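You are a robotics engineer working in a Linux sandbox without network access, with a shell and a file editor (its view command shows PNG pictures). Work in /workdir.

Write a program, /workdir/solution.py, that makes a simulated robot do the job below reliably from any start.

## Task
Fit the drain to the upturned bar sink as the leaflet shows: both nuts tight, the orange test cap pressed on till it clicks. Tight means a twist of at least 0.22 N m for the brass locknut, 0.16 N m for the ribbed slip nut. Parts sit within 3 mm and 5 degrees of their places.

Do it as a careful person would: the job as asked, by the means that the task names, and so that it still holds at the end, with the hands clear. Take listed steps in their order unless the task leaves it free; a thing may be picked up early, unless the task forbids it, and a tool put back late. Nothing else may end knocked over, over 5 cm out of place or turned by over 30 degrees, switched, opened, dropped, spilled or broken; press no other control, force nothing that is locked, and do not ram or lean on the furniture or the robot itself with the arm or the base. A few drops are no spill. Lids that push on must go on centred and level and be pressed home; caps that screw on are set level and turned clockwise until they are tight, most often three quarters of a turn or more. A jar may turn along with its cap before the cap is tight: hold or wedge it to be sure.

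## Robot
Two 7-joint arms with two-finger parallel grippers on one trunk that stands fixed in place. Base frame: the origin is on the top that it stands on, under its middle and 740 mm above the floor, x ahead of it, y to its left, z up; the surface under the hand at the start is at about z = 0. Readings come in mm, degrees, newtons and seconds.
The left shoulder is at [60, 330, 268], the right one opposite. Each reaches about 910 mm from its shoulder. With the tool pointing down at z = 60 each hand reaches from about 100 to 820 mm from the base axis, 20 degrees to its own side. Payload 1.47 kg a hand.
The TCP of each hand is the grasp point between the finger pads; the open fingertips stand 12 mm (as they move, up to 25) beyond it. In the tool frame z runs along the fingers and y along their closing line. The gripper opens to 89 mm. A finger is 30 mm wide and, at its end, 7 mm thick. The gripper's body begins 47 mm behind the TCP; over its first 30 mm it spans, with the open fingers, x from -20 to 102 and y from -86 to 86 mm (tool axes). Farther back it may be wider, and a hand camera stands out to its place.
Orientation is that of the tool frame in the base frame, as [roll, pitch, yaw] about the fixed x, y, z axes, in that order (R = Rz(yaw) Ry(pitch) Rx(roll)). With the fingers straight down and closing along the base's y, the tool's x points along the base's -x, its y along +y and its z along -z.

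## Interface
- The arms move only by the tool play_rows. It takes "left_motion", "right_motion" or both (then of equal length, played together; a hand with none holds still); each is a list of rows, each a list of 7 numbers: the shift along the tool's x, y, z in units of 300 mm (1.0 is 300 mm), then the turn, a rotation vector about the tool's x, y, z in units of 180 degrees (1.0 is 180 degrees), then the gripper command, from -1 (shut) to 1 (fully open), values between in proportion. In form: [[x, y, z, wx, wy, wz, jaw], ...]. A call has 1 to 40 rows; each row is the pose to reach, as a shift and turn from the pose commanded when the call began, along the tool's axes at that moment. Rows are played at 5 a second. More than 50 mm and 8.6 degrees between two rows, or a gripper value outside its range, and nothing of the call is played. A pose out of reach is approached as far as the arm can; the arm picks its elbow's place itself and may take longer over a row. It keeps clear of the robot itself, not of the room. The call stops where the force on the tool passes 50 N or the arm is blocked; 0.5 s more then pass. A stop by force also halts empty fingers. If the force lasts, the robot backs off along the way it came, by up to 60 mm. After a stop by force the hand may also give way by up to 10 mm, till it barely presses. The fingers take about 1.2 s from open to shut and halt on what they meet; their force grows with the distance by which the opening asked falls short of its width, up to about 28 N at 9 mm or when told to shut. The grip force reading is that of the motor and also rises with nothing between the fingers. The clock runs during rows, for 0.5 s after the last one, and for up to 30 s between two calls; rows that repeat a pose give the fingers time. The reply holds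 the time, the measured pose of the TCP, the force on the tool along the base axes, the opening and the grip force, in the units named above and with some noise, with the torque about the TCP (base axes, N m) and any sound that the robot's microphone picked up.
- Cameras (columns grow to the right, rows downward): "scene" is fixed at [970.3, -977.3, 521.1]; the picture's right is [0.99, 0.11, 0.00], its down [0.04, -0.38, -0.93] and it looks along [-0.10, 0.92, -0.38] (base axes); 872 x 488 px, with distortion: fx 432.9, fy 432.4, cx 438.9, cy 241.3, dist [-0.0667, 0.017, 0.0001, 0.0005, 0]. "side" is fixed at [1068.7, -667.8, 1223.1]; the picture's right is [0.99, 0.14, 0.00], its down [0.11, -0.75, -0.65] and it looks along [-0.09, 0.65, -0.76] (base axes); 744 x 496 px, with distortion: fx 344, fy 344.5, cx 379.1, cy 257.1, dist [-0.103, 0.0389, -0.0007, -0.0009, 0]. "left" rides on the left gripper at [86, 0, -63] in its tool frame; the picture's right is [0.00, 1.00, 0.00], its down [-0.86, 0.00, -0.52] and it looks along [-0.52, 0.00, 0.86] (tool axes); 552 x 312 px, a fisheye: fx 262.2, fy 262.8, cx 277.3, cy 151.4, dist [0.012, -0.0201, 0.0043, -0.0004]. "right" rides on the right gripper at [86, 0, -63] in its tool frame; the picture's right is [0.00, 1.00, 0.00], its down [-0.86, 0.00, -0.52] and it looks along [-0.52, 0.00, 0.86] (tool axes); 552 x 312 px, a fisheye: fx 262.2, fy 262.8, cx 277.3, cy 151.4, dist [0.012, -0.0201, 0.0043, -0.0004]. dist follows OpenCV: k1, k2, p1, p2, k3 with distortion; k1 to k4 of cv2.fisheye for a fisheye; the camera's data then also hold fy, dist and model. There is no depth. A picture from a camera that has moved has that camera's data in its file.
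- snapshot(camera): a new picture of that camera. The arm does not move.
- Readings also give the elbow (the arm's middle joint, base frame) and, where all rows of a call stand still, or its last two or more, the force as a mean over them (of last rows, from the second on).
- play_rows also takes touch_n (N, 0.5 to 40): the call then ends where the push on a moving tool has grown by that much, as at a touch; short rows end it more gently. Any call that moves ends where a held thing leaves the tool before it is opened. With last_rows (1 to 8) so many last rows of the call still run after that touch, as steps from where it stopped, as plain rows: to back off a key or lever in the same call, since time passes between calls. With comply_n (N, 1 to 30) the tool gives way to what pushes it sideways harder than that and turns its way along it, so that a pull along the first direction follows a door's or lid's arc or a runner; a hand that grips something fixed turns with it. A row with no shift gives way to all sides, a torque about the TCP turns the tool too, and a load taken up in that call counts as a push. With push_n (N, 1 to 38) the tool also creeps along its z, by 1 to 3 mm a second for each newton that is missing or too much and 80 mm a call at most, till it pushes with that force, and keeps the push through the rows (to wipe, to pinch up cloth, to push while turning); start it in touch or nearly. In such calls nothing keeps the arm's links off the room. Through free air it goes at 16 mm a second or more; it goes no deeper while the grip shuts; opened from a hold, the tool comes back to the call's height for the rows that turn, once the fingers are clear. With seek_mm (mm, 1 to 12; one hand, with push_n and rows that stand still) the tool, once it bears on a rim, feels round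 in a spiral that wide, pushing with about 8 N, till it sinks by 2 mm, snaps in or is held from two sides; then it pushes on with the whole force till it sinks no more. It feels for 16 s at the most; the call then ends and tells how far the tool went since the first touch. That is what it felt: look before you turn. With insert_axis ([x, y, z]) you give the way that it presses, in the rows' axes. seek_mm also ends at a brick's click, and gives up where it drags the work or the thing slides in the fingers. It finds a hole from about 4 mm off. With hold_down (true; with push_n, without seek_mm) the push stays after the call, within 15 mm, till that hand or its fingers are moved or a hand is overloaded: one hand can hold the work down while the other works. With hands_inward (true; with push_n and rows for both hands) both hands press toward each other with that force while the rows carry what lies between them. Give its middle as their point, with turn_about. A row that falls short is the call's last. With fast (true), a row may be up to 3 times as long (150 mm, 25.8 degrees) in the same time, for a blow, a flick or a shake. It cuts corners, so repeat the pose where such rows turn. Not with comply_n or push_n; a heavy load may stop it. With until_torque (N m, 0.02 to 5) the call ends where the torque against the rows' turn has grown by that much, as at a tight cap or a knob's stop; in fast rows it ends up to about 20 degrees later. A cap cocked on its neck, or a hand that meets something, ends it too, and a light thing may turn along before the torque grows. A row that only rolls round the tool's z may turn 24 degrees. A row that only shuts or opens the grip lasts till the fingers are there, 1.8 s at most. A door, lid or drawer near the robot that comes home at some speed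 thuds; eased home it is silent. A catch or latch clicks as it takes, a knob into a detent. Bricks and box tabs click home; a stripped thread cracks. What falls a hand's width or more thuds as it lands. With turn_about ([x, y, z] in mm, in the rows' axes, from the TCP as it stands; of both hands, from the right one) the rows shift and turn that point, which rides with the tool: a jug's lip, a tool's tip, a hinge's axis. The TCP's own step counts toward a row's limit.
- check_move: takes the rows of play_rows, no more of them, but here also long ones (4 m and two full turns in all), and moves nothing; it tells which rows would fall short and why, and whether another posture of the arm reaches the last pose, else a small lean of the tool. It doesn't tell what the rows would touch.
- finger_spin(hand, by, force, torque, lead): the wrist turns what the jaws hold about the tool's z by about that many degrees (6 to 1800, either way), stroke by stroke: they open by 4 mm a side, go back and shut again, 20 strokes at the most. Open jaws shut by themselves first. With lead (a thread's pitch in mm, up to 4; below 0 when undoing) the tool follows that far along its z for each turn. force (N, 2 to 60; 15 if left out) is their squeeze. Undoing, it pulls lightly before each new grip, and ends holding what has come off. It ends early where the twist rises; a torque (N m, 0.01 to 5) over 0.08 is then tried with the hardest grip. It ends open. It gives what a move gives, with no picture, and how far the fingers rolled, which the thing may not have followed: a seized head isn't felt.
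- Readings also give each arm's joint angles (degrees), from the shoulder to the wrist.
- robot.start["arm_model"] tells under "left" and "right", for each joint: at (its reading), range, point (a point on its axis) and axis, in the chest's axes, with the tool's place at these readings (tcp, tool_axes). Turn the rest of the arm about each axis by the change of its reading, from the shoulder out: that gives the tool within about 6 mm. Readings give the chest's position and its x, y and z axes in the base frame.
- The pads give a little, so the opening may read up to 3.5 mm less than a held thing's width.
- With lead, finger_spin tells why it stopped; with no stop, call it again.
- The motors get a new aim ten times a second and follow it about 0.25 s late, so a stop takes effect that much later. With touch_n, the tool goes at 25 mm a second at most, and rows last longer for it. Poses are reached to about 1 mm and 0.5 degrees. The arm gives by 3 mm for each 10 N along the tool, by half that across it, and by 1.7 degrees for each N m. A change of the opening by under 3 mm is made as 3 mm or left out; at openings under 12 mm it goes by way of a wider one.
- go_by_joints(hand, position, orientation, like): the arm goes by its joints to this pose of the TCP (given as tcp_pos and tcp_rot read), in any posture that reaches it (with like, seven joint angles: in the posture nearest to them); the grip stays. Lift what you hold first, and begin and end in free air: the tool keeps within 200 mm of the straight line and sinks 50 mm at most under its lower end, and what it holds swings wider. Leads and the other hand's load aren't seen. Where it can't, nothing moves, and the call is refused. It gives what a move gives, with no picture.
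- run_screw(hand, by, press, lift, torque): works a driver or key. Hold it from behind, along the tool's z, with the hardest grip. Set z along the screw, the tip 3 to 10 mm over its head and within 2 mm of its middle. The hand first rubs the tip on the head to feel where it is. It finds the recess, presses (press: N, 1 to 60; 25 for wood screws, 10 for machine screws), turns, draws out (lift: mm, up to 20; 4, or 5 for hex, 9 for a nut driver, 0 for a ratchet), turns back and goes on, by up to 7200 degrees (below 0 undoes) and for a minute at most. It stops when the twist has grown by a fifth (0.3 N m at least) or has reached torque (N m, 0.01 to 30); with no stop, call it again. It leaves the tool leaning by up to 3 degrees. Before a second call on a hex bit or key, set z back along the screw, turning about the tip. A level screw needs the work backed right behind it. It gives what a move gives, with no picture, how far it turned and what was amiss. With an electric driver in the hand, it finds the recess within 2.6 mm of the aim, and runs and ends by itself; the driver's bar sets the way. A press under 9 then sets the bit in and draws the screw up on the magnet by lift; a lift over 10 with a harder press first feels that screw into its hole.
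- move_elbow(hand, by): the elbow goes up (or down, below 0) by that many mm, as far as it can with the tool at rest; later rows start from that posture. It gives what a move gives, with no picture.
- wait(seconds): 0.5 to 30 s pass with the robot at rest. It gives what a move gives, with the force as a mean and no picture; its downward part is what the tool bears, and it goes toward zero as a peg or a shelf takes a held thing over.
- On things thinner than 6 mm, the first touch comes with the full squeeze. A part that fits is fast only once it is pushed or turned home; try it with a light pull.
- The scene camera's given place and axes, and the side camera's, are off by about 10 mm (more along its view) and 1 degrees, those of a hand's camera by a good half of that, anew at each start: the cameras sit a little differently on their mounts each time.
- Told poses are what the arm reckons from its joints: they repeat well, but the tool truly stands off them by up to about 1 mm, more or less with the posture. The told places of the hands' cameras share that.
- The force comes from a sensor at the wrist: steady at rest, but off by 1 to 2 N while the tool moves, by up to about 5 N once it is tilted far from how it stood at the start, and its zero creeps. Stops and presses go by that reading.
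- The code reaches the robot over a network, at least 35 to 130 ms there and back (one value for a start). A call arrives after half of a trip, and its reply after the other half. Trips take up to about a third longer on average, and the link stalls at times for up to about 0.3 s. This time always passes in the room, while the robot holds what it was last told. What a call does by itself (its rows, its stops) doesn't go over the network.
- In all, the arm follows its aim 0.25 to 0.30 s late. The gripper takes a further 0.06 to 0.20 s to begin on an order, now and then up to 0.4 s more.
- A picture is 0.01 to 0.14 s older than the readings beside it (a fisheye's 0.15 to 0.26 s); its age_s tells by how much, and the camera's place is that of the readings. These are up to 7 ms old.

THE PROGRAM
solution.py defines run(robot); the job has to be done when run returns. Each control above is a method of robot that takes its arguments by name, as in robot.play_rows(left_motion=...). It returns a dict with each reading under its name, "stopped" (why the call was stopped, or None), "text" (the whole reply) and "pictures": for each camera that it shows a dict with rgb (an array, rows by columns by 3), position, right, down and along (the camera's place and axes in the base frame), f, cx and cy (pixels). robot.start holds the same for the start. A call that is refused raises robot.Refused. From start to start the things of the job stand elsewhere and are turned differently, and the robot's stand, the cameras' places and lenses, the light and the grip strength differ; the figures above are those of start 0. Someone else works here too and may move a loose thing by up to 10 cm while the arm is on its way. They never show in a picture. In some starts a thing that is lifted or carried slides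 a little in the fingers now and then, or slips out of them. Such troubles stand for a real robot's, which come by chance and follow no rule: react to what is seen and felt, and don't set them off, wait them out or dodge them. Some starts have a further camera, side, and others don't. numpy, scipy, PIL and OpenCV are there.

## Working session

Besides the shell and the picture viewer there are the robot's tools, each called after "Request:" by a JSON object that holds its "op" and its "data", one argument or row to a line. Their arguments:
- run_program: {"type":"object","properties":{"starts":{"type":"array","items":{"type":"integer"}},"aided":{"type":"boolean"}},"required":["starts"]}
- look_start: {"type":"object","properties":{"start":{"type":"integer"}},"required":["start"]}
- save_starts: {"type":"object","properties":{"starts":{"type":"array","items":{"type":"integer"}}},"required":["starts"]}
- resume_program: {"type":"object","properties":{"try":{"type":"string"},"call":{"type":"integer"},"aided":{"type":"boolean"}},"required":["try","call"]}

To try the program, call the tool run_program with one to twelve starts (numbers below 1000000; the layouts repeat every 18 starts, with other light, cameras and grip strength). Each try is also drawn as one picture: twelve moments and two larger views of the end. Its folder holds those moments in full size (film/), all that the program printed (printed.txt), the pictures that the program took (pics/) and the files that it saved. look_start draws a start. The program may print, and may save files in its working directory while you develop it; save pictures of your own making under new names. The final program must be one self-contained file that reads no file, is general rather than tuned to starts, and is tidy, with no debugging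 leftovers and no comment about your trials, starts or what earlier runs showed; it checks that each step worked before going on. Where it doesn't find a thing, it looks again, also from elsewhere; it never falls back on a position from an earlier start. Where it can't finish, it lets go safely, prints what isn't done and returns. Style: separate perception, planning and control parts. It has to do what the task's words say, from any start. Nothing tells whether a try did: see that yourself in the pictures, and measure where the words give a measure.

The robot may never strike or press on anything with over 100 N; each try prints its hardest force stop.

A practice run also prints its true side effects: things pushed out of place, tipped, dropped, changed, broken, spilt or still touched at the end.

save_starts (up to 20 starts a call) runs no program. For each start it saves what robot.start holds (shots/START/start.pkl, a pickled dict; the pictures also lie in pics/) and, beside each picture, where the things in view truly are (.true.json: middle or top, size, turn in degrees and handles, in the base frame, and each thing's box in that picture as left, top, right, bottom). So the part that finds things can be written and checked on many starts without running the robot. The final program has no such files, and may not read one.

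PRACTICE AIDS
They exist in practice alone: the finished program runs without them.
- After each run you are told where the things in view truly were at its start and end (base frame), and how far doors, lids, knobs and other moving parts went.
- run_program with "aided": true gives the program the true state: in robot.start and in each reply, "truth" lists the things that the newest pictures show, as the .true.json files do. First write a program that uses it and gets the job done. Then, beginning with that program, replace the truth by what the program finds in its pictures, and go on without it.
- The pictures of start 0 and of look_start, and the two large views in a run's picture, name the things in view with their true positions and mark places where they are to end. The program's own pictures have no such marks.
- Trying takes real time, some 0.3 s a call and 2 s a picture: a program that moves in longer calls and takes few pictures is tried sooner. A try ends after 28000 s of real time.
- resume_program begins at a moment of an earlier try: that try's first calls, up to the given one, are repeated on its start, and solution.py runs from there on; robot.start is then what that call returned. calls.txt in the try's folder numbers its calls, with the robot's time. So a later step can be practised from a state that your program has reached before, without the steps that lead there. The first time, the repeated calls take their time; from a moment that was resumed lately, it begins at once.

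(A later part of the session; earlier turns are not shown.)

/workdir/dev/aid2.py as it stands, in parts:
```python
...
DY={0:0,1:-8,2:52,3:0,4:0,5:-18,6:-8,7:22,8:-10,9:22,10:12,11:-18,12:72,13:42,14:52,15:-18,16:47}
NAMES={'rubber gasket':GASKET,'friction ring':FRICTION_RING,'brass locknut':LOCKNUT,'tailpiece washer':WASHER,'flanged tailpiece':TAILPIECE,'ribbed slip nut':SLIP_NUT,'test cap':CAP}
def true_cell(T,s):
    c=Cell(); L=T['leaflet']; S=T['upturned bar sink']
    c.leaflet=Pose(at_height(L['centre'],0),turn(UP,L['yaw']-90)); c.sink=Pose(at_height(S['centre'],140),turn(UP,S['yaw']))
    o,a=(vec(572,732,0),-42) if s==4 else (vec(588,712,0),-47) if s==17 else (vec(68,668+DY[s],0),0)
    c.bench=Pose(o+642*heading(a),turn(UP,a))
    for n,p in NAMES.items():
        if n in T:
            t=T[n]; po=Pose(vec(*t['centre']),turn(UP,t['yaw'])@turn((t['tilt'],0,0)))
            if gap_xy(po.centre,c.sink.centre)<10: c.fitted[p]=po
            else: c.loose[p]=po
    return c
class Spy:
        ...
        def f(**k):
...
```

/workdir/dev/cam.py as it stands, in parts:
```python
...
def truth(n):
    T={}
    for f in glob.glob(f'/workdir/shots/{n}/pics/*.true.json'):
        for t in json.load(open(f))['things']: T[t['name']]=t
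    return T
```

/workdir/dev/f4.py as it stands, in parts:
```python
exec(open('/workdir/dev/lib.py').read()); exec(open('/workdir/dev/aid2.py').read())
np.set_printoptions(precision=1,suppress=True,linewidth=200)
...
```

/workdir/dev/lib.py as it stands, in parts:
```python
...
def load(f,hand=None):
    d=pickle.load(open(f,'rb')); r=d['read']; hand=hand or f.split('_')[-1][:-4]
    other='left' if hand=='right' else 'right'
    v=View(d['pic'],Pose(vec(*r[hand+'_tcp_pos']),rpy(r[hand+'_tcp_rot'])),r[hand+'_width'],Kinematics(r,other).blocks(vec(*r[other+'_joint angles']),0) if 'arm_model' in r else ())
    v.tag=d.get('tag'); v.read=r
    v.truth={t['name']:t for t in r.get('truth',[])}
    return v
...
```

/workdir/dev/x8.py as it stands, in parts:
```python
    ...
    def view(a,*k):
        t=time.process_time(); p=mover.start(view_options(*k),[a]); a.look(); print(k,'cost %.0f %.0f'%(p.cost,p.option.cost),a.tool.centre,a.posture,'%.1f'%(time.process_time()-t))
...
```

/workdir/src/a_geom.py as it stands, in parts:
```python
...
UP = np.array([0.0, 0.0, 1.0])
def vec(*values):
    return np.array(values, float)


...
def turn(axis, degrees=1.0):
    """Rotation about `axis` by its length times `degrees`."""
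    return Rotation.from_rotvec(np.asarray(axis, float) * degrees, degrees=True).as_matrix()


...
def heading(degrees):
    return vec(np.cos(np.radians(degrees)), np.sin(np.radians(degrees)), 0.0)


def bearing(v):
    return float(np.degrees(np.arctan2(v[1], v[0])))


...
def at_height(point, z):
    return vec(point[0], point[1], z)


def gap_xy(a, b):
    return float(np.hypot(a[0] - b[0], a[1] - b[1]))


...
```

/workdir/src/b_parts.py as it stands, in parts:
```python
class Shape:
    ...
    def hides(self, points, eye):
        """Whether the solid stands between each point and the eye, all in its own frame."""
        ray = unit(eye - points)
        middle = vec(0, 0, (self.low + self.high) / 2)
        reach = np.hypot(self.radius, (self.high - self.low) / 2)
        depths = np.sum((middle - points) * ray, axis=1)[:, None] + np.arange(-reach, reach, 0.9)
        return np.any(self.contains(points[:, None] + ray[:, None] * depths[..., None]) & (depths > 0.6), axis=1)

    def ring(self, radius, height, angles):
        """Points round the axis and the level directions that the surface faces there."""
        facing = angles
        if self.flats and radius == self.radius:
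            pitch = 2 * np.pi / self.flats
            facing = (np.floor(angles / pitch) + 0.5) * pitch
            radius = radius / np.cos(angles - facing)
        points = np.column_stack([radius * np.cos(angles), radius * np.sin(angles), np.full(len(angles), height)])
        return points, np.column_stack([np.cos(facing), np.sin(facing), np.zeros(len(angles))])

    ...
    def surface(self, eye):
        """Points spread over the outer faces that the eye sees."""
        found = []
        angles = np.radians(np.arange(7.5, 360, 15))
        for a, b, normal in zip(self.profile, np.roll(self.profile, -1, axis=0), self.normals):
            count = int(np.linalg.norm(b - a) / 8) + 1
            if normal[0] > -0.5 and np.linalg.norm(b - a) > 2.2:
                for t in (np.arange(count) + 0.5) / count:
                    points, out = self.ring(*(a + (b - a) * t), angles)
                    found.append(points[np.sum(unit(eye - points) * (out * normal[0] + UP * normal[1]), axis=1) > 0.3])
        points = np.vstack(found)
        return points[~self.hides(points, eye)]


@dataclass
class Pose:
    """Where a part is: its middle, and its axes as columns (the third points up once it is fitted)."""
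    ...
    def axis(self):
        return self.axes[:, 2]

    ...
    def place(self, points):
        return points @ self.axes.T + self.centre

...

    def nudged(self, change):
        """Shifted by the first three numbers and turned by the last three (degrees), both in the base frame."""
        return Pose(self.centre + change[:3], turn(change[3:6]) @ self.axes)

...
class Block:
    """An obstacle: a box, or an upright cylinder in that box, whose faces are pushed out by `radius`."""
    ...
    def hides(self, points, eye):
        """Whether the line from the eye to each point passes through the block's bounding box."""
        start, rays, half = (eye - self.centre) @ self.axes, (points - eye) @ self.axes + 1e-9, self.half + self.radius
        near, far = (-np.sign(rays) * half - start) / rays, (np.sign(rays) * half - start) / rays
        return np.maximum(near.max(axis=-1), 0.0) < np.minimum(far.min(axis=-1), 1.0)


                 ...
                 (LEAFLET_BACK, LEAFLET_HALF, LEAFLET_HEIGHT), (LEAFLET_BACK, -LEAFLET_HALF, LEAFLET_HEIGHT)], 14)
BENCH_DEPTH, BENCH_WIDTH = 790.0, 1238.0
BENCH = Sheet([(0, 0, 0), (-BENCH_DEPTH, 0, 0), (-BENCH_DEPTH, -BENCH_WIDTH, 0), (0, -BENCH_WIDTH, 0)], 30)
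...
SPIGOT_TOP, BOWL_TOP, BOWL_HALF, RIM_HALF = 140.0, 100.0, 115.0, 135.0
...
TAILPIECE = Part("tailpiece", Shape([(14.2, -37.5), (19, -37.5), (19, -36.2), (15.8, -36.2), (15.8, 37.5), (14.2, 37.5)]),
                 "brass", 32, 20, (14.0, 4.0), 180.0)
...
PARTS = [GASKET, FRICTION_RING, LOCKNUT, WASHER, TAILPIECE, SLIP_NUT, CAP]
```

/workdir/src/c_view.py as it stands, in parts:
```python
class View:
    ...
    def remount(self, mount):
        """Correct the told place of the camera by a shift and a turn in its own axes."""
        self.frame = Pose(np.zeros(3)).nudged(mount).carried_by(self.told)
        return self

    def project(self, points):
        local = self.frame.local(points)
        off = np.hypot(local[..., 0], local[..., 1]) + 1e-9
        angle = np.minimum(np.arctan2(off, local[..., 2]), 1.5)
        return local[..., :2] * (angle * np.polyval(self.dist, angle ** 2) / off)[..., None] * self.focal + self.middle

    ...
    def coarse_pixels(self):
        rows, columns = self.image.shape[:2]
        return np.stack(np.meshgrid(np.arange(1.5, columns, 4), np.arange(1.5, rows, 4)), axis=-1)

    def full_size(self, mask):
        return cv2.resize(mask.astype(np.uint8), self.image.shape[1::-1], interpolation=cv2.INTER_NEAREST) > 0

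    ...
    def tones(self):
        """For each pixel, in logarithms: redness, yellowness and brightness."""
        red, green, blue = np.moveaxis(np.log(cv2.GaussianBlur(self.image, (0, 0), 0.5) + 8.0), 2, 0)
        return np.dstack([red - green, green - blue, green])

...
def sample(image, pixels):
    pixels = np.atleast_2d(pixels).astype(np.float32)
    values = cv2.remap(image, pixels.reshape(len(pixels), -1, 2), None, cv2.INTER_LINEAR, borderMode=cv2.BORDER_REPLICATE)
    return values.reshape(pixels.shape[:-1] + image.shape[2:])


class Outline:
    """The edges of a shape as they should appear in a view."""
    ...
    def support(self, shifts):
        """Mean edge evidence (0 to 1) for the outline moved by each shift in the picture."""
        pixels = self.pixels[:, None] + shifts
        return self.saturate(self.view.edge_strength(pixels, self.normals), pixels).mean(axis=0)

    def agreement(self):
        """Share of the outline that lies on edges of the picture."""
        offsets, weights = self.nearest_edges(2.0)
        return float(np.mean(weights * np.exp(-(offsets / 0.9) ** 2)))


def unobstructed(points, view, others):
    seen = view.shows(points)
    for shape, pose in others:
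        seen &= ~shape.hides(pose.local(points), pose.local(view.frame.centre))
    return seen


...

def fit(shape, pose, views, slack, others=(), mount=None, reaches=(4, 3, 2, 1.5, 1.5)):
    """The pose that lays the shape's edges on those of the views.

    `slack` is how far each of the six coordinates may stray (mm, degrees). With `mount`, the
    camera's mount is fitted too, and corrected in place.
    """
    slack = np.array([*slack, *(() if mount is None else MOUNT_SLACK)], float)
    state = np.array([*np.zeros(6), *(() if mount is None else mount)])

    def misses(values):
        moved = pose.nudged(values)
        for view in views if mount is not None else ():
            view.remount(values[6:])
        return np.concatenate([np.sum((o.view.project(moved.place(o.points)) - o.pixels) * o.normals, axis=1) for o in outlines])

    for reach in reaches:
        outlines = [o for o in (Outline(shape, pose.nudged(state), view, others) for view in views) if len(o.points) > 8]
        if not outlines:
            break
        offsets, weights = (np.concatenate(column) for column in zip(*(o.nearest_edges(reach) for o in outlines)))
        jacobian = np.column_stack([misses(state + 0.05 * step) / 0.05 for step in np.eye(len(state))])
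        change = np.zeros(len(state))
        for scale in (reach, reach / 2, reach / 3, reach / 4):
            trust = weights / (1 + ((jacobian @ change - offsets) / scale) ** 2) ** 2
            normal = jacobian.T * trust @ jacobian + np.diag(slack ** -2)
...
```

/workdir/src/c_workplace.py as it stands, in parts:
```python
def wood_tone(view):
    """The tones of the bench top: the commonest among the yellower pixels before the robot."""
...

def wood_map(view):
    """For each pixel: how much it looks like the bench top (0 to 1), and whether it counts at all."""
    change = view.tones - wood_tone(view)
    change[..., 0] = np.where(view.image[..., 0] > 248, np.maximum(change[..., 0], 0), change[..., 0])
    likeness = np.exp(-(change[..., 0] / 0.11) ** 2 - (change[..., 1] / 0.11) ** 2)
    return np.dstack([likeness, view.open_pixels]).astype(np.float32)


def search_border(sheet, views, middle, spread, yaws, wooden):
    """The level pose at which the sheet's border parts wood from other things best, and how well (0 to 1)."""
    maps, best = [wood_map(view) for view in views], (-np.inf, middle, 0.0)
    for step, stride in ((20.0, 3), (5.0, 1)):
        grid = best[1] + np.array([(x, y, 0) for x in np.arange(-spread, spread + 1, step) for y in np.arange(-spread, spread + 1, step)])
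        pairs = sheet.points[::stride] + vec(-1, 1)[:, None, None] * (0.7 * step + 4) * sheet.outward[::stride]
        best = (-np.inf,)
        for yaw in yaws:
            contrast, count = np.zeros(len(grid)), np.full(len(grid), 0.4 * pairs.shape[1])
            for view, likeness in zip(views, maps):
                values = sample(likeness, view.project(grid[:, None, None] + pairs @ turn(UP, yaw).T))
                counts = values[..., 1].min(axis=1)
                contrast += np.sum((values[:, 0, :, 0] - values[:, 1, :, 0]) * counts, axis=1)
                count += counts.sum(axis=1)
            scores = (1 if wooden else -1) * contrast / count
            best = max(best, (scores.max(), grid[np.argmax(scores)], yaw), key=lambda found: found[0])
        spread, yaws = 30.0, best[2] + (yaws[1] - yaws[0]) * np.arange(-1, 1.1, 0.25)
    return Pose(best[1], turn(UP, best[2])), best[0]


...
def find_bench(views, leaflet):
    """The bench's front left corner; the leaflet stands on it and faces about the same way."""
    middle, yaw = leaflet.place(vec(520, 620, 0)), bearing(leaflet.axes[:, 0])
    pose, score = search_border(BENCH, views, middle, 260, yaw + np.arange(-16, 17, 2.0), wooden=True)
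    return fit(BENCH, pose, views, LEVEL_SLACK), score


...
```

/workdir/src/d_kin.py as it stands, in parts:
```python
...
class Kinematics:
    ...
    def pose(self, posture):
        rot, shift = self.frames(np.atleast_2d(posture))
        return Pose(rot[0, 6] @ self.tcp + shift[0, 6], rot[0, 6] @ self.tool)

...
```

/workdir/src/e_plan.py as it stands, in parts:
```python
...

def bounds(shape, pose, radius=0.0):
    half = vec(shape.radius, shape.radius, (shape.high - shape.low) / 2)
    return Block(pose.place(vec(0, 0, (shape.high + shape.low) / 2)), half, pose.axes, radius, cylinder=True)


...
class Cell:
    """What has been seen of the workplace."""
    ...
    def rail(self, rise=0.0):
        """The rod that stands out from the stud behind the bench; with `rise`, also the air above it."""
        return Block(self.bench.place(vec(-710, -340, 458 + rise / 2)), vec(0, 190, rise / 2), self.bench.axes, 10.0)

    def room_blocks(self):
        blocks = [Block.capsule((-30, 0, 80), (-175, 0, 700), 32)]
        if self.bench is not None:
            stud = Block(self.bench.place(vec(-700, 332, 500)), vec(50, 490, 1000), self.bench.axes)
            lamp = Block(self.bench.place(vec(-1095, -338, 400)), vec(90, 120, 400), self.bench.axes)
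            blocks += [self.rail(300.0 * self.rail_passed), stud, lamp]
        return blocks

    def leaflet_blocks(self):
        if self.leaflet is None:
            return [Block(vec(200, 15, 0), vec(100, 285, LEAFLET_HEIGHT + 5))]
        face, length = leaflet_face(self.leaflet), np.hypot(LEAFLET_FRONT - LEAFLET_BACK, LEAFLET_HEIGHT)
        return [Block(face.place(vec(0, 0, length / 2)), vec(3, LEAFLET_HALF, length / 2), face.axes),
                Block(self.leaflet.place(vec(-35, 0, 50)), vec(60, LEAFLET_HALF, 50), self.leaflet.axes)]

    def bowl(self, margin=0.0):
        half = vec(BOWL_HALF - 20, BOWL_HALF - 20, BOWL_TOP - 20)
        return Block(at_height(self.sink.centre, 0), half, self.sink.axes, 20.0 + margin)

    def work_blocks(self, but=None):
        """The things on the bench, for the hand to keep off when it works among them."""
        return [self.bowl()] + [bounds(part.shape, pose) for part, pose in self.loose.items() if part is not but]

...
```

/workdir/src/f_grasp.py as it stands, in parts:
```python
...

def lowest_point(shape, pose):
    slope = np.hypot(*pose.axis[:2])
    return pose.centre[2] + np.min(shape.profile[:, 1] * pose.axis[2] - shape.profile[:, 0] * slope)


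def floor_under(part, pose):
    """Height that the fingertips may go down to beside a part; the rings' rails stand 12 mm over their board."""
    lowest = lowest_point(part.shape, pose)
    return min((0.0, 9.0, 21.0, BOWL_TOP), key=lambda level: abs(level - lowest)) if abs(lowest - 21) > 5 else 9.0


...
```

```bash
cd /workdir && python - <<'E'
s=open('src/b_parts.py').read()
s=s.replace("BENCH_DEPTH, BENCH_WIDTH = 790.0, 1238.0","BENCH_DEPTH, BENCH_WIDTH = 795.0, 1215.0")
s=s.replace('''    def nudged(self, change):
        """Shifted by the first three numbers and turned by the last three (degrees), both in the base frame."""
        return Pose(self.centre + change[:3], turn(change[3:6]) @ self.axes)''','''    def nudged(self, change, axes=np.eye(3)):
        """Shifted by the first three numbers and turned by the last three (degrees), both along the given axes."""
        return Pose(self.centre + axes @ change[:3], turn(axes @ change[3:6]) @ self.axes)''')
s=s.replace('''    def ring(self, radius''','''    def lowest(self, pose):
        return pose.centre[2] + np.min(self.profile[:, 1] * pose.axis[2] - self.profile[:, 0] * np.hypot(*pose.axis[:2]))

    def bounds(self, pose):
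        half = vec(self.radius, self.radius, (self.high - self.low) / 2)
        return Block(pose.place(vec(0, 0, (self.high + self.low) / 2)), half, pose.axes, cylinder=True)

    def ring(self, radius''')
s=s.replace("if normal[0] > -0.5 and np.linalg.norm(b - a) > 2.2:","if normal[0] > -0.5 and np.linalg.norm(b - a) > 1.9:")
open('src/b_parts.py','w').write(s)
s=open('src/f_grasp.py').read()
s=s[:s.index("def lowest_point")]+s[s.index("def floor_under"):]
s=s.replace("lowest_point(part.shape, pose)","part.shape.lowest(pose)")
open('src/f_grasp.py','w').write(s)
s=open('src/e_plan.py').read()
s=s[:s.index("def bounds(")]+s[s.index("@dataclass\nclass Cell"):]
s=s.replace("bounds(part.shape, pose)","part.shape.bounds(pose)").replace("vec(-710, -340,","vec(-700, -330,").replace("vec(-700, 332, 500)","vec(-690, 342, 500)").replace("vec(-1095, -338, 400)","vec(-1085, -328, 400)")
open('src/e_plan.py','w').write(s)
s=open('src/c_view.py').read()
s=s.replace("def fit(shape, pose, views, slack, others=(), mount=None, reaches=(4, 3, 2, 1.5, 1.5)):","def fit(shape, pose, views, slack, others=(), axes=np.eye(3), mount=None, reaches=(4, 3, 2, 1.5, 1.5)):")
s=s.replace("may stray (mm, degrees). With `mount`, the\n    camera's","may stray (mm, degrees, along `axes`). With `mount`,\n    the camera's")
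s=s.replace("pose.nudged(values)","pose.nudged(values, axes)").replace("pose.nudged(state)","pose.nudged(state, axes)")
open('src/c_view.py','w').write(s)
s=open('src/c_workplace.py').read()
old=s[s.index("def wood_map"):s.index("def search_border")]
s=s.replace(old,'''def ramp(values, zero, one):
    return np.clip((values - zero) / (one - zero), 0.0, 1.0)


def wood_map(view):
    """For each pixel: how much it looks like the bench top (0 to 1), and whether it counts at all."""
    return np.dstack([ramp(view.tones[..., 1] - wood_tone(view)[1], -0.11, 0.0), view.open_pixels]).astype(np.float32)


''')
open('src/c_workplace.py','w').write(s)
s=open('dev/aid2.py').read()
s=s.replace(s[s.index("DY={"):s.index("NAMES=")],"DY={s:50*(s in(2,12,13,14,16)) for s in range(18)}\n")
s=s.replace(s[s.index("    o,a=(vec(572"):s.index("    for n,p in NAMES")],"    o,a=(vec(1040,330,0),-45) if s in(4,17) else (vec(700,658+DY[s],0),0)\n    c.bench=Pose(o,turn(UP,a))\n")
open('dev/aid2.py','w').write(s)
open('src/c_x_find.py','w').write('''

COLOURS = {
    "black": lambda red, yellow, light: ramp(light, -0.35, -0.75) * ramp(np.maximum(red, yellow), 0.18, 0.06),
    "red": lambda red, yellow, light: ramp(red - yellow, 0.08, 0.22) * ramp(yellow, 0.22, 0.08) * ramp(red, 0.05, 0.15),
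    "orange": lambda red, yellow, light: ramp(red, 0.15, 0.28) * ramp(yellow, -0.06, 0.06) * ramp(red - 0.6 * yellow, -0.02, 0.08),
    "brass": lambda red, yellow, light: ramp(yellow - red, 0.08, 0.2) * ramp(yellow, 0.02, 0.1),
    "white": lambda red, yellow, light: ramp(red + yellow, -0.07, -0.18) * ramp(light, -1.1, -0.6)}


@dataclass
class Sighting:
    pose: Pose
    score: float  # colour contrast plus agreement of the edges, each 0 to 1


def colour_map(view, colour, wood):
    return COLOURS[colour](*np.moveaxis(view.tones - wood, 2, 0)).astype(np.float32)


def local_wood(view, tone, bench_mask):
    """For each pixel, the tones of the bare wood around it."""
    change = view.tones - tone
    weight = bench_mask * np.exp(-np.sum((change / vec(0.12, 0.1, 0.6)) ** 2, axis=2, dtype=np.float32))
    total = cv2.blur(np.dstack([change * weight[..., None], weight]).astype(np.float32), (71, 71))
    return tone + total[..., :3] / (total[..., 3:] + 0.03)


def evidence(shape, pose, view, colours, shifts, others=()):
    """For each shift in the picture: the colour contrast of the shape with its surroundings, and its outline."""
    outline = Outline(shape, pose, view, others)
    surface = pose.place(shape.surface(pose.local(view.frame.centre)))
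    seen = unobstructed(surface, view, others)
    if np.sum(seen) < max(6, 0.3 * len(seen)) or np.sum(outline.outer) < 10:
        return np.zeros(len(shifts)), None
    margin = 1.5 + 1.5 * view.focal[0] / np.linalg.norm(pose.centre - view.frame.centre)
    beyond = (outline.pixels + margin * outline.normals)[outline.outer]
    inside, outside = (sample(colours, pixels[:, None] + shifts).mean(axis=0) for pixels in (view.project(surface[seen]), beyond))
    return inside - outside, outline


def judge(shape, pose, view, colours, others=()):
    contrast, outline = evidence(shape, pose, view, colours, np.zeros((1, 2)), others)
    return Sighting(pose, contrast[0] + outline.agreement() if outline else 0.0)


def best_move(shape, pose, view, colours, moves, others=()):
    """The best of the poses that the moves lead to."""
    shifts = view.project(pose.centre + moves) - view.project(pose.centre)
    contrast, outline = evidence(shape, pose, view, colours, shifts, others)
    scores = contrast + outline.support(shifts) if outline else contrast
    return Sighting(Pose(pose.centre + moves[np.argmax(scores)], pose.axes), scores.max())


def disc(radius, step):
    grid = step * np.arange(-int(radius / step), int(radius / step) + 1)
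    return np.array([(x, y, 0) for x in grid for y in grid if np.hypot(x, y) <= radius])


def resting_axes(part, any_way):
    """Ways in which a part may lie; with `any_way`, also those that only a fall would leave it in."""
    tilts = [(0, 1)] + ([(92, 24)] if part is TAILPIECE else [] if part in RINGS else [(20, 6)])
    if any_way:
        tilts += [(20, 6)] if part in RINGS else [(180, 1)] if part is TAILPIECE else [(180, 1), (90, 12)]
    spins = (0, 15, 30) if part.shape.flats else (0,)
    return [turn(heading(360 * i / count), tilt) @ turn(UP, spin) for tilt, count in tilts for i in range(count) for spin in spins]


def colour_spots(part, view, colours, count):
    """Pixels at the middles of the patches that have the part's colour and about its size."""
    size = part.shape.radius * view.focal[0] / view.frame.centre[2]
    blurred = cv2.GaussianBlur(colours, (0, 0), 0.7 * size)
    rows, columns = np.nonzero((blurred == ndimage.maximum_filter(blurred, int(2 * size) + 1)) & (blurred > 0.04))
    return np.column_stack([columns, rows])[np.argsort(-blurred[rows, columns])[:count]].astype(float)


def sight_at(part, view, colours, pixel, levels, any_way=False):
    """The part's likeliest pose near a pixel, resting on one of the levels."""
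    shape, found = part.shape, []
    for level, axes in itertools.product(levels, resting_axes(part, any_way)):
        centre = view.ground(pixel, level - shape.lowest(Pose(np.zeros(3), axes)))
        step = max(np.linalg.norm(centre - view.frame.centre) / view.focal[0], 1.5)
        found.append(best_move(shape, Pose(centre, axes), view, colours, disc(shape.radius + 4, step)))
    found = sorted(found, key=lambda sighting: -sighting.score)[:4]
    tilt = 2 if part in RINGS and not any_way else 8
    fitted = [fit(shape, s.pose, [view], (6, 6, 3, tilt, tilt, 10), reaches=(3, 2, 2, 1.5)) for s in found]
    return max((judge(shape, pose, view, colours) for pose in fitted), key=lambda sighting: sighting.score)


def sight_loose(part, view, cell, tone, any_way=False):
    """Sightings of a part that lies on the bench, the best first."""
    ground = view.ground(view.coarse_pixels(), 10.0)
    local = cell.bench.local(ground)
    bare = np.all((local[..., :2] < 0) & (local[..., :2] > -vec(BENCH_DEPTH, BENCH_WIDTH)), axis=-1)
    for block in cell.screens():
        bare &= ~block.hides(ground, view.frame.centre)
    bare = view.full_size(bare) & view.open_pixels
    colours = colour_map(view, part.colour, local_wood(view, tone, bare)) * bare
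    levels = ((RAIL_TOP, 4.0) if any_way else (RAIL_TOP,)) if part in RINGS else (4.0,)
    found = [sight_at(part, view, colours, pixel, levels, any_way) for pixel in colour_spots(part, view, colours, 4)]
    return sorted(found, key=lambda sighting: -sighting.score)
''')
s=open('src/b_parts.py').read()
s+="RINGS, RAIL_TOP, BOARD_TOP = PARTS[:3], 21.0, 9.0\n"
open('src/b_parts.py','w').write(s)
s=open('src/e_plan.py').read()
s=s.replace('''    def work_blocks(self''','''    def screens(self):
        """The big things that hide the bench top."""
        rim = Block(at_height(self.sink.centre, 0), vec(RIM_HALF, RIM_HALF, 10), self.sink.axes)
        return [rim, self.bowl(), *self.leaflet_blocks()]

    def work_blocks(self''')
open('src/e_plan.py','w').write(s)
E
cat > dev/f5.py <<'E'
exec(open('/workdir/dev/lib.py').read()); exec(open('/workdir/dev/aid2.py').read())
np.set_printoptions(precision=0,suppress=True,linewidth=200)
for s in map(int,sys.argv[1:]):
    mount,sink,lf,bn=pickle.load(open(f'/tmp/cal{s}.pkl','rb')); c=true_cell(truth(s),s)
    V=[load(f'runs/021_start{s}/p_00{i}_right.pkl').remount(mount) for i in (1,2)]
    bn,bs=find_bench(V,lf); cell=Cell(bn,lf,sink); t=time.time(); v=V[1]; tone=wood_tone(v); out=[]
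    for p in PARTS:
        S=sight_loose(p,v,cell,tone); tr=c.loose[p]
        good=[x for x in S if gap_xy(x.pose.centre,tr.centre)<20]; bad=[x.score for x in S if gap_xy(x.pose.centre,tr.centre)>=20]
        out.append('%s %s/%s'%(p.name[-4:],'%.2f(%d,%d)'%(good[0].score,gap_xy(good[0].pose.centre,tr.centre),good[0].pose.tilt-tr.tilt) if good else '----','%.2f'%bad[0] if bad else '-'))
    print(s,bn.centre[:2],'%.1f %.2f'%(bearing(bn.axes[:,0]),bs),' '.join(out),'%.0fs'%(time.time()-t))
E
(python dev/f5.py 1 4 7 2 5 10 > /tmp/a.txt 2>&1 & python dev/f5.py 11 12 13 15 16 17 > /tmp/b.txt 2>&1; wait; cat /tmp/a.txt /tmp/b.txt)
```

```text
1 [698. 654.] 0.2 0.30 sket 1.67(0,0)/0.65 ring 1.51(1,0)/- knut 1.44(1,0)/0.54 sher 1.33(4,3)/1.10 iece 1.20(5,6)/0.82  nut 1.35(14,9)/0.67  cap 1.79(6,24)/0.59 2s
4 [1030.  324.] -45.0 0.27 sket 1.49(2,0)/0.31 ring 1.42(3,0)/- knut 1.41(0,0)/0.57 sher 1.38(1,2)/1.11 iece 1.51(5,8)/0.73  nut 1.27(4,0)/0.73  cap 1.78(1,18)/0.64 2s
7 [698. 658.] 0.1 0.31 sket 1.67(1,0)/0.80 ring 1.48(3,0)/0.23 knut 1.38(1,0)/0.46 sher 1.43(1,3)/0.86 iece 1.41(13,10)/0.77  nut 1.54(0,-3)/0.73  cap 1.76(9,27)/0.59 3s
2 [699. 708.] 0.1 0.28 sket 1.69(2,0)/0.74 ring 1.50(2,0)/0.16 knut 1.69(1,0)/0.33 sher ----/1.17 iece 1.36(3,1)/0.80  nut 1.17(4,2)/0.67  cap 1.50(10,27)/0.52 2s
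5 [699. 658.] 0.1 0.32 sket 1.69(2,0)/0.78 ring 1.57(3,0)/- knut 1.43(1,0)/0.49 sher 1.19(3,6)/1.09 iece 1.62(2,0)/0.72  nut 1.34(4,2)/0.57  cap 1.72(1,-14)/0.60 2s
10 [703. 656.] -0.2 0.27 sket 1.72(2,0)/0.81 ring 1.57(3,0)/- knut 1.21(2,0)/0.49 sher 1.43(3,1)/0.83 iece ----/1.43  nut 1.56(2,5)/0.70  cap 1.87(12,30)/0.64 2s
11 [702. 655.] -0.1 0.23 sket 1.55(1,0)/0.71 ring 1.39(2,0)/- knut 1.22(1,0)/0.31 sher 1.34(1,21)/1.02 iece 1.37(2,1)/0.77  nut 1.34(2,2)/0.78  cap 1.24(7,5)/0.57 2s
12 [697. 706.] 0.3 0.32 sket 1.76(1,0)/0.82 ring 1.55(2,0)/- knut 1.81(1,0)/0.46 sher ----/1.01 iece 1.28(0,2)/0.83  nut 1.12(11,9)/0.63  cap 1.87(8,21)/0.54 2s
13 [697. 656.] 0.2 0.30 sket 1.69(1,0)/0.82 ring 1.48(1,0)/0.19 knut 1.49(0,0)/0.43 sher 1.41(0,8)/0.97 iece 1.49(3,0)/0.65  nut 1.51(5,1)/0.81  cap 1.81(7,29)/0.80 3s
15 [700. 656.] -0.2 0.27 sket 1.61(2,0)/0.75 ring 1.41(2,0)/0.18 knut 1.23(2,0)/0.37 sher 1.27(2,4)/1.14 iece 1.33(2,95)/0.98  nut 1.15(12,13)/0.58  cap 1.80(4,26)/0.58 2s
16 [697. 706.] 0.1 0.30 sket 1.76(0,0)/0.79 ring 1.50(1,0)/- knut 1.75(0,0)/0.42 sher 1.25(13,17)/1.15 iece 1.26(0,2)/0.98  nut 1.30(6,0)/0.68  cap 1.79(9,23)/0.54 2s
17 [1033.  323.] -45.0 0.29 sket 1.60(3,0)/0.82 ring 1.38(3,0)/- knut 1.67(2,0)/0.41 sher 1.34(4,4)/0.77 iece 1.22(3,0)/0.74  nut 1.49(2,5)/0.69  cap 1.61(2,2)/0.63 2s
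```

```bash
cd /workdir; ls; ls src dev; wc -l src/*.py; cat dev/mk.sh
```

```text
dev
pics
runs
shots
solution.py
src
start0
dev:
aid.py
aid2.py
arm.py
base.py
cam.py
f1.py
f2.py
f3.py
f4.py
f5.py
lib.py
mk.sh
mont.py
mount_l0.npy
mount_r0.npy
mp.py
ov_arm.py
t1.py
t2.py
t3.py
t4.py
v1.py
v2.py
x1.py
x2.py
x3.py
x4.py
x5.py
x5lib.py
x6.py
x7.py
x8.py

src:
a_geom.py
b_parts.py
c_view.py
c_workplace.py
c_x_find.py
d_kin.py
e_plan.py
f_grasp.py
g_arm.py
h_mover.py
   60 src/a_geom.py
  216 src/b_parts.py
  174 src/c_view.py
   77 src/c_workplace.py
  101 src/c_x_find.py
  233 src/d_kin.py
  152 src/e_plan.py
   79 src/f_grasp.py
   74 src/g_arm.py
   69 src/h_mover.py
 1235 total
#!/bin/bash
cat src/[a-y]_*.py "$@" > solution.py
```

```bash
cd /workdir; cat src/a_geom.py src/b_parts.py
```

```text
import itertools
from dataclasses import dataclass, field
from functools import cached_property

import cv2
import numpy as np
from scipy import ndimage
from scipy.optimize import least_squares
from scipy.spatial.transform import Rotation

UP = np.array([0.0, 0.0, 1.0])


def vec(*values):
    return np.array(values, float)


def unit(v):
    return v / np.maximum(np.linalg.norm(v, axis=-1, keepdims=True), 1e-12)


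def turn(axis, degrees=1.0):
    """Rotation about `axis` by its length times `degrees`."""
    return Rotation.from_rotvec(np.asarray(axis, float) * degrees, degrees=True).as_matrix()


def turn_between(start, end):
    """Rotation vector in degrees, in the base frame, from one orientation to another."""
    return Rotation.from_matrix(end @ np.swapaxes(start, -1, -2)).as_rotvec(degrees=True)


def heading(degrees):
    return vec(np.cos(np.radians(degrees)), np.sin(np.radians(degrees)), 0.0)


def bearing(v):
    return float(np.degrees(np.arctan2(v[1], v[0])))


def wrap(degrees, period=360.0):
    return (degrees + period / 2) % period - period / 2


def pointing_down(yaw):
    """Tool orientation with the fingers straight down and the camera on the side `yaw`."""
    return np.column_stack([heading(yaw), heading(yaw - 90.0), -UP])


def at_height(point, z):
    return vec(point[0], point[1], z)


def gap_xy(a, b):
    return float(np.hypot(a[0] - b[0], a[1] - b[1]))


def frame_on(axis):
    """Orthonormal frame whose third column is `axis`."""
    side = unit(np.cross(vec(0, 1, 0) if abs(axis[1]) < 0.9 else vec(1, 0, 0), axis))
    return np.column_stack([side, np.cross(axis, side), axis])


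class Shape:
    """A solid of revolution. The profile (radius, height) runs anticlockwise; `flats` makes the outside a polygon."""
    CELL = 0.2

    def __init__(self, profile, flats=0):
        self.profile, self.flats = np.array(profile, float), flats
        self.radius = self.profile[:, 0].max()
        self.low, self.high = self.profile[:, 1].min(), self.profile[:, 1].max()
        along = unit(np.roll(self.profile, -1, axis=0) - self.profile)
        self.normals = np.column_stack([along[:, 1], -along[:, 0]])
        self.section = np.zeros((int((self.high - self.low) / self.CELL) + 3, int(self.radius / self.CELL) + 3), np.uint8)
        cv2.fillPoly(self.section, [np.round((self.profile - (0, self.low)) / self.CELL + (0, 1)).astype(np.int32)], 1)
        self.section = ndimage.binary_erosion(self.section)

    def contains(self, points):
        column = np.hypot(points[..., 0], points[..., 1]) / self.CELL + 0.5
        row = (points[..., 2] - self.low) / self.CELL + 1.5
        rows, columns = self.section.shape
        return self.section[np.clip(row, 0, rows - 1).astype(int), np.minimum(column, columns - 1).astype(int)]

    def hides(self, points, eye):
        """Whether the solid stands between each point and the eye, all in its own frame."""
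        ray = unit(eye - points)
        middle = vec(0, 0, (self.low + self.high) / 2)
        reach = np.hypot(self.radius, (self.high - self.low) / 2)
        depths = np.sum((middle - points) * ray, axis=1)[:, None] + np.arange(-reach, reach, 0.9)
        return np.any(self.contains(points[:, None] + ray[:, None] * depths[..., None]) & (depths > 0.6), axis=1)

    def lowest(self, pose):
        return pose.centre[2] + np.min(self.profile[:, 1] * pose.axis[2] - self.profile[:, 0] * np.hypot(*pose.axis[:2]))

    def bounds(self, pose):
        half = vec(self.radius, self.radius, (self.high - self.low) / 2)
        return Block(pose.place(vec(0, 0, (self.high + self.low) / 2)), half, pose.axes, cylinder=True)

    def ring(self, radius, height, angles):
        """Points round the axis and the level directions that the surface faces there."""
        facing = angles
        if self.flats and radius == self.radius:
            pitch = 2 * np.pi / self.flats
            facing = (np.floor(angles / pitch) + 0.5) * pitch
            radius = radius / np.cos(angles - facing)
        points = np.column_stack([radius * np.cos(angles), radius * np.sin(angles), np.full(len(angles), height)])
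        return points, np.column_stack([np.cos(facing), np.sin(facing), np.zeros(len(angles))])

    def edges(self, eye):
        """Edges seen from the eye: points, tangents, and the outward direction where they end the silhouette."""
        found = []
        angles = np.radians(np.arange(3.75, 360, 7.5))
        for i, (radius, height) in enumerate(self.profile):
            if radius > 0:
                points, out = self.ring(radius, height, angles)
                before, after = (out * n[0] + UP * n[1] for n in self.normals[[i - 1, i]])
                seen = [np.sum((eye - points) * n, axis=1) > 0 for n in (before, after)]
                outward = (before + after) * (seen[0] != seen[1])[:, None]
                found.append([a[seen[0] | seen[1]] for a in (points, np.cross(UP, out), outward)])
            next_radius, next_height = self.profile[(i + 1) % len(self.profile)]
            distance = np.hypot(eye[0], eye[1])
            if not self.flats and radius == next_radius and next_height - height > 4 and distance > 1.2 * radius:
                grazing = np.arctan2(eye[1], eye[0]) + np.arccos(radius / distance) * vec(-1, 1)
                for level in np.arange(height + 1.5, next_height - 1, 2.0):
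                    points, out = self.ring(radius, level, grazing)
                    found.append([points, np.tile(UP, (2, 1)), out])
        points, tangents, outward = (np.vstack(column) for column in zip(*found))
        seen = ~self.hides(points, eye)
        return points[seen], tangents[seen], outward[seen]

    def surface(self, eye):
        """Points spread over the outer faces that the eye sees."""
        found = []
        angles = np.radians(np.arange(7.5, 360, 15))
        for a, b, normal in zip(self.profile, np.roll(self.profile, -1, axis=0), self.normals):
            count = int(np.linalg.norm(b - a) / 8) + 1
            if normal[0] > -0.5 and np.linalg.norm(b - a) > 1.9:
                for t in (np.arange(count) + 0.5) / count:
                    points, out = self.ring(*(a + (b - a) * t), angles)
                    found.append(points[np.sum(unit(eye - points) * (out * normal[0] + UP * normal[1]), axis=1) > 0.3])
        points = np.vstack(found)
        return points[~self.hides(points, eye)]


@dataclass
class Pose:
    """Where a part is: its middle, and its axes as columns (the third points up once it is fitted)."""
    centre: np.ndarray
    axes: np.ndarray = field(default_factory=lambda: np.eye(3))

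    @property
    def axis(self):
        return self.axes[:, 2]

    @property
    def tilt(self):
        return float(np.degrees(np.arccos(np.clip(self.axis[2], -1, 1))))

    def place(self, points):
        return points @ self.axes.T + self.centre

    def local(self, points):
        return (points - self.centre) @ self.axes

    def nudged(self, change, axes=np.eye(3)):
        """Shifted by the first three numbers and turned by the last three (degrees), both along the given axes."""
        return Pose(self.centre + axes @ change[:3], turn(axes @ change[3:6]) @ self.axes)

    def raised(self, height):
        return Pose(self.centre + height * UP, self.axes)

    def drawn_back(self, distance):
        return Pose(self.centre - distance * self.axis, self.axes)

    def within(self, frame):
        return Pose(frame.local(self.centre), frame.axes.T @ self.axes)

    def carried_by(self, frame):
        return Pose(frame.place(self.centre), frame.axes @ self.axes)


@dataclass
class Block:
    """An obstacle: a box, or an upright cylinder in that box, whose faces are pushed out by `radius`."""
    centre: np.ndarray
    half: np.ndarray
    axes: np.ndarray = field(default_factory=lambda: np.eye(3))
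    radius: float = 0.0
    cylinder: bool = False

    @staticmethod
    def capsule(a, b, radius):
        a, b = np.asarray(a, float), np.asarray(b, float)
        return Block((a + b) / 2, vec(0, 0, np.linalg.norm(b - a) / 2), frame_on(unit(b - a)), radius)

    def distance(self, points):
        local = np.abs((points - self.centre) @ self.axes)
        if self.cylinder:
            local[..., :2] = np.linalg.norm(local[..., :2], axis=-1, keepdims=True) * vec(1, 0)
        d = local - self.half
        return np.linalg.norm(np.maximum(d, 0.0), axis=-1) + np.minimum(d.max(axis=-1), 0.0) - self.radius

    def hides(self, points, eye):
        """Whether the line from the eye to each point passes through the block's bounding box."""
        start, rays, half = (eye - self.centre) @ self.axes, (points - eye) @ self.axes + 1e-9, self.half + self.radius
        near, far = (-np.sign(rays) * half - start) / rays, (np.sign(rays) * half - start) / rays
        return np.maximum(near.max(axis=-1), 0.0) < np.minimum(far.min(axis=-1), 1.0)


class Sheet:
    """A flat convex polygon, its corners anticlockwise from above, with points spread along its border."""

    def __init__(self, corners, spacing):
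        corners = np.array(corners, float)
        sides = list(zip(corners, np.roll(corners, -1, axis=0)))
        shares = [(np.arange(n) + 0.5) / n for n in (int(np.linalg.norm(b - a) / spacing) + 1 for a, b in sides)]
        self.points = np.vstack([a + (b - a) * t[:, None] for (a, b), t in zip(sides, shares)])
        self.tangents = np.vstack([np.tile(unit(b - a), (len(t), 1)) for (a, b), t in zip(sides, shares)])
        self.outward = np.cross(self.tangents, unit(np.cross(corners[1] - corners[0], corners[2] - corners[1])))

    def edges(self, eye):
        return self.points, self.tangents, self.outward


def fingertip(opening):
    """How far the fingertips stand beyond the TCP: they swing on 55 mm links."""
    return np.sqrt(55.0 ** 2 - (opening / 2 - 9.0) ** 2) - 30.0


def finger_balls(opening):
    """Centres (tool frame) and radii of spheres that fill the fingers and their links."""
    tip, balls = fingertip(opening), []
    for side, x in itertools.product((-1, 1), (-11, -4, 4, 11)):
        balls += [(x, side * (opening / 2 + r), tip - back, r) for back, r in ((3.5, 3.5), (9, 4), (15, 4.5), (22, 5), (30, 6), (40, 7))]
        balls += [(x / 2, side * (opening / 2 + out), tip - back, 12) for out, back in ((14, 50), (20, 64))]
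    balls = np.array(balls)
    return balls[:, :3], balls[:, 3]


def ring_shape(inner, outer, height, flats=0):
    return Shape([(inner, -height / 2), (outer, -height / 2), (outer, height / 2), (inner, height / 2)], flats)


@dataclass(eq=False)
class Part:
    name: str
    shape: Shape
    colour: str
    width: float      # across the fingers
    band: float       # height of the place where the pads hold it, from its middle
    overlap: tuple    # how far the fingertips reach past that place: wanted, and at least
    seat: float       # height of its middle above the bench once it is fitted
    squeeze: float = 0.0  # opening asked of the fingers


LEAFLET_HALF, LEAFLET_HEIGHT, LEAFLET_BACK, LEAFLET_FRONT = 210.0, 265.0, -83.0, 96.0
LEAFLET = Sheet([(LEAFLET_FRONT, -LEAFLET_HALF, 0), (LEAFLET_FRONT, LEAFLET_HALF, 0),
                 (LEAFLET_BACK, LEAFLET_HALF, LEAFLET_HEIGHT), (LEAFLET_BACK, -LEAFLET_HALF, LEAFLET_HEIGHT)], 14)
BENCH_DEPTH, BENCH_WIDTH = 795.0, 1215.0
BENCH = Sheet([(0, 0, 0), (-BENCH_DEPTH, 0, 0), (-BENCH_DEPTH, -BENCH_WIDTH, 0), (0, -BENCH_WIDTH, 0)], 30)
SINK_RIM = Sheet([(135, -120, 2), (135, 120, 2), (120, 135, 2), (-120, 135, 2), (-135, 120, 2), (-135, -120, 2),
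                  (-120, -135, 2), (120, -135, 2)], 22)
SPIGOT = Shape([(15.1, -40), (22.5, -40), (22.5, -24.3), (17.5, -20.5), (17.5, -11.5), (19.4, -11.5), (19.4, 0), (15.1, 0)])
SPIGOT_TOP, BOWL_TOP, BOWL_HALF, RIM_HALF = 140.0, 100.0, 115.0, 135.0
GASKET = Part("rubber gasket", ring_shape(23.6, 29.8, 4), "black", 60, 0, (7.5, 1.0), 102.0, squeeze=39.0)
FRICTION_RING = Part("friction ring", ring_shape(23.5, 29.8, 2), "red", 60, 0, (4.0, 0.0), 105.0)
LOCKNUT = Part("locknut", ring_shape(23.0, 28.5, 11, flats=8), "brass", 57, 0, (4.5, 0.0), 111.5)
WASHER = Part("tailpiece washer", Shape([
    (10.7, -6.25), (13.6, -6.25), (13.6, -1.25), (19, -1.25), (19, 1.25), (13.6, 1.25), (13.6, 4.6), (12.1, 6.5), (10.7, 6.5)]),
    "white", 38, 0, (3.5, 0.5), 141.25)
TAILPIECE = Part("tailpiece", Shape([(14.2, -37.5), (19, -37.5), (19, -36.2), (15.8, -36.2), (15.8, 37.5), (14.2, 37.5)]),
                 "brass", 32, 20, (14.0, 4.0), 180.0)
SLIP_NUT = Part("slip nut", Shape([(21.8, -8.5), (24.6, -8.5), (24.6, 8.5), (17, 8.5), (17, 5.6), (21.8, 5.6)]),
                "white", 50, 0, (5.5, -1.0), 140.0)
CAP = Part("test cap", Shape([(16.5, -10), (20, -10), (20, 10), (0, 10), (0, 7.5), (16.5, 7.5)]), "orange", 40, 0, (6.0, -2.0), 212.0)
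PARTS = [GASKET, FRICTION_RING, LOCKNUT, WASHER, TAILPIECE, SLIP_NUT, CAP]
RINGS, RAIL_TOP, BOARD_TOP = PARTS[:3], 21.0, 9.0
```

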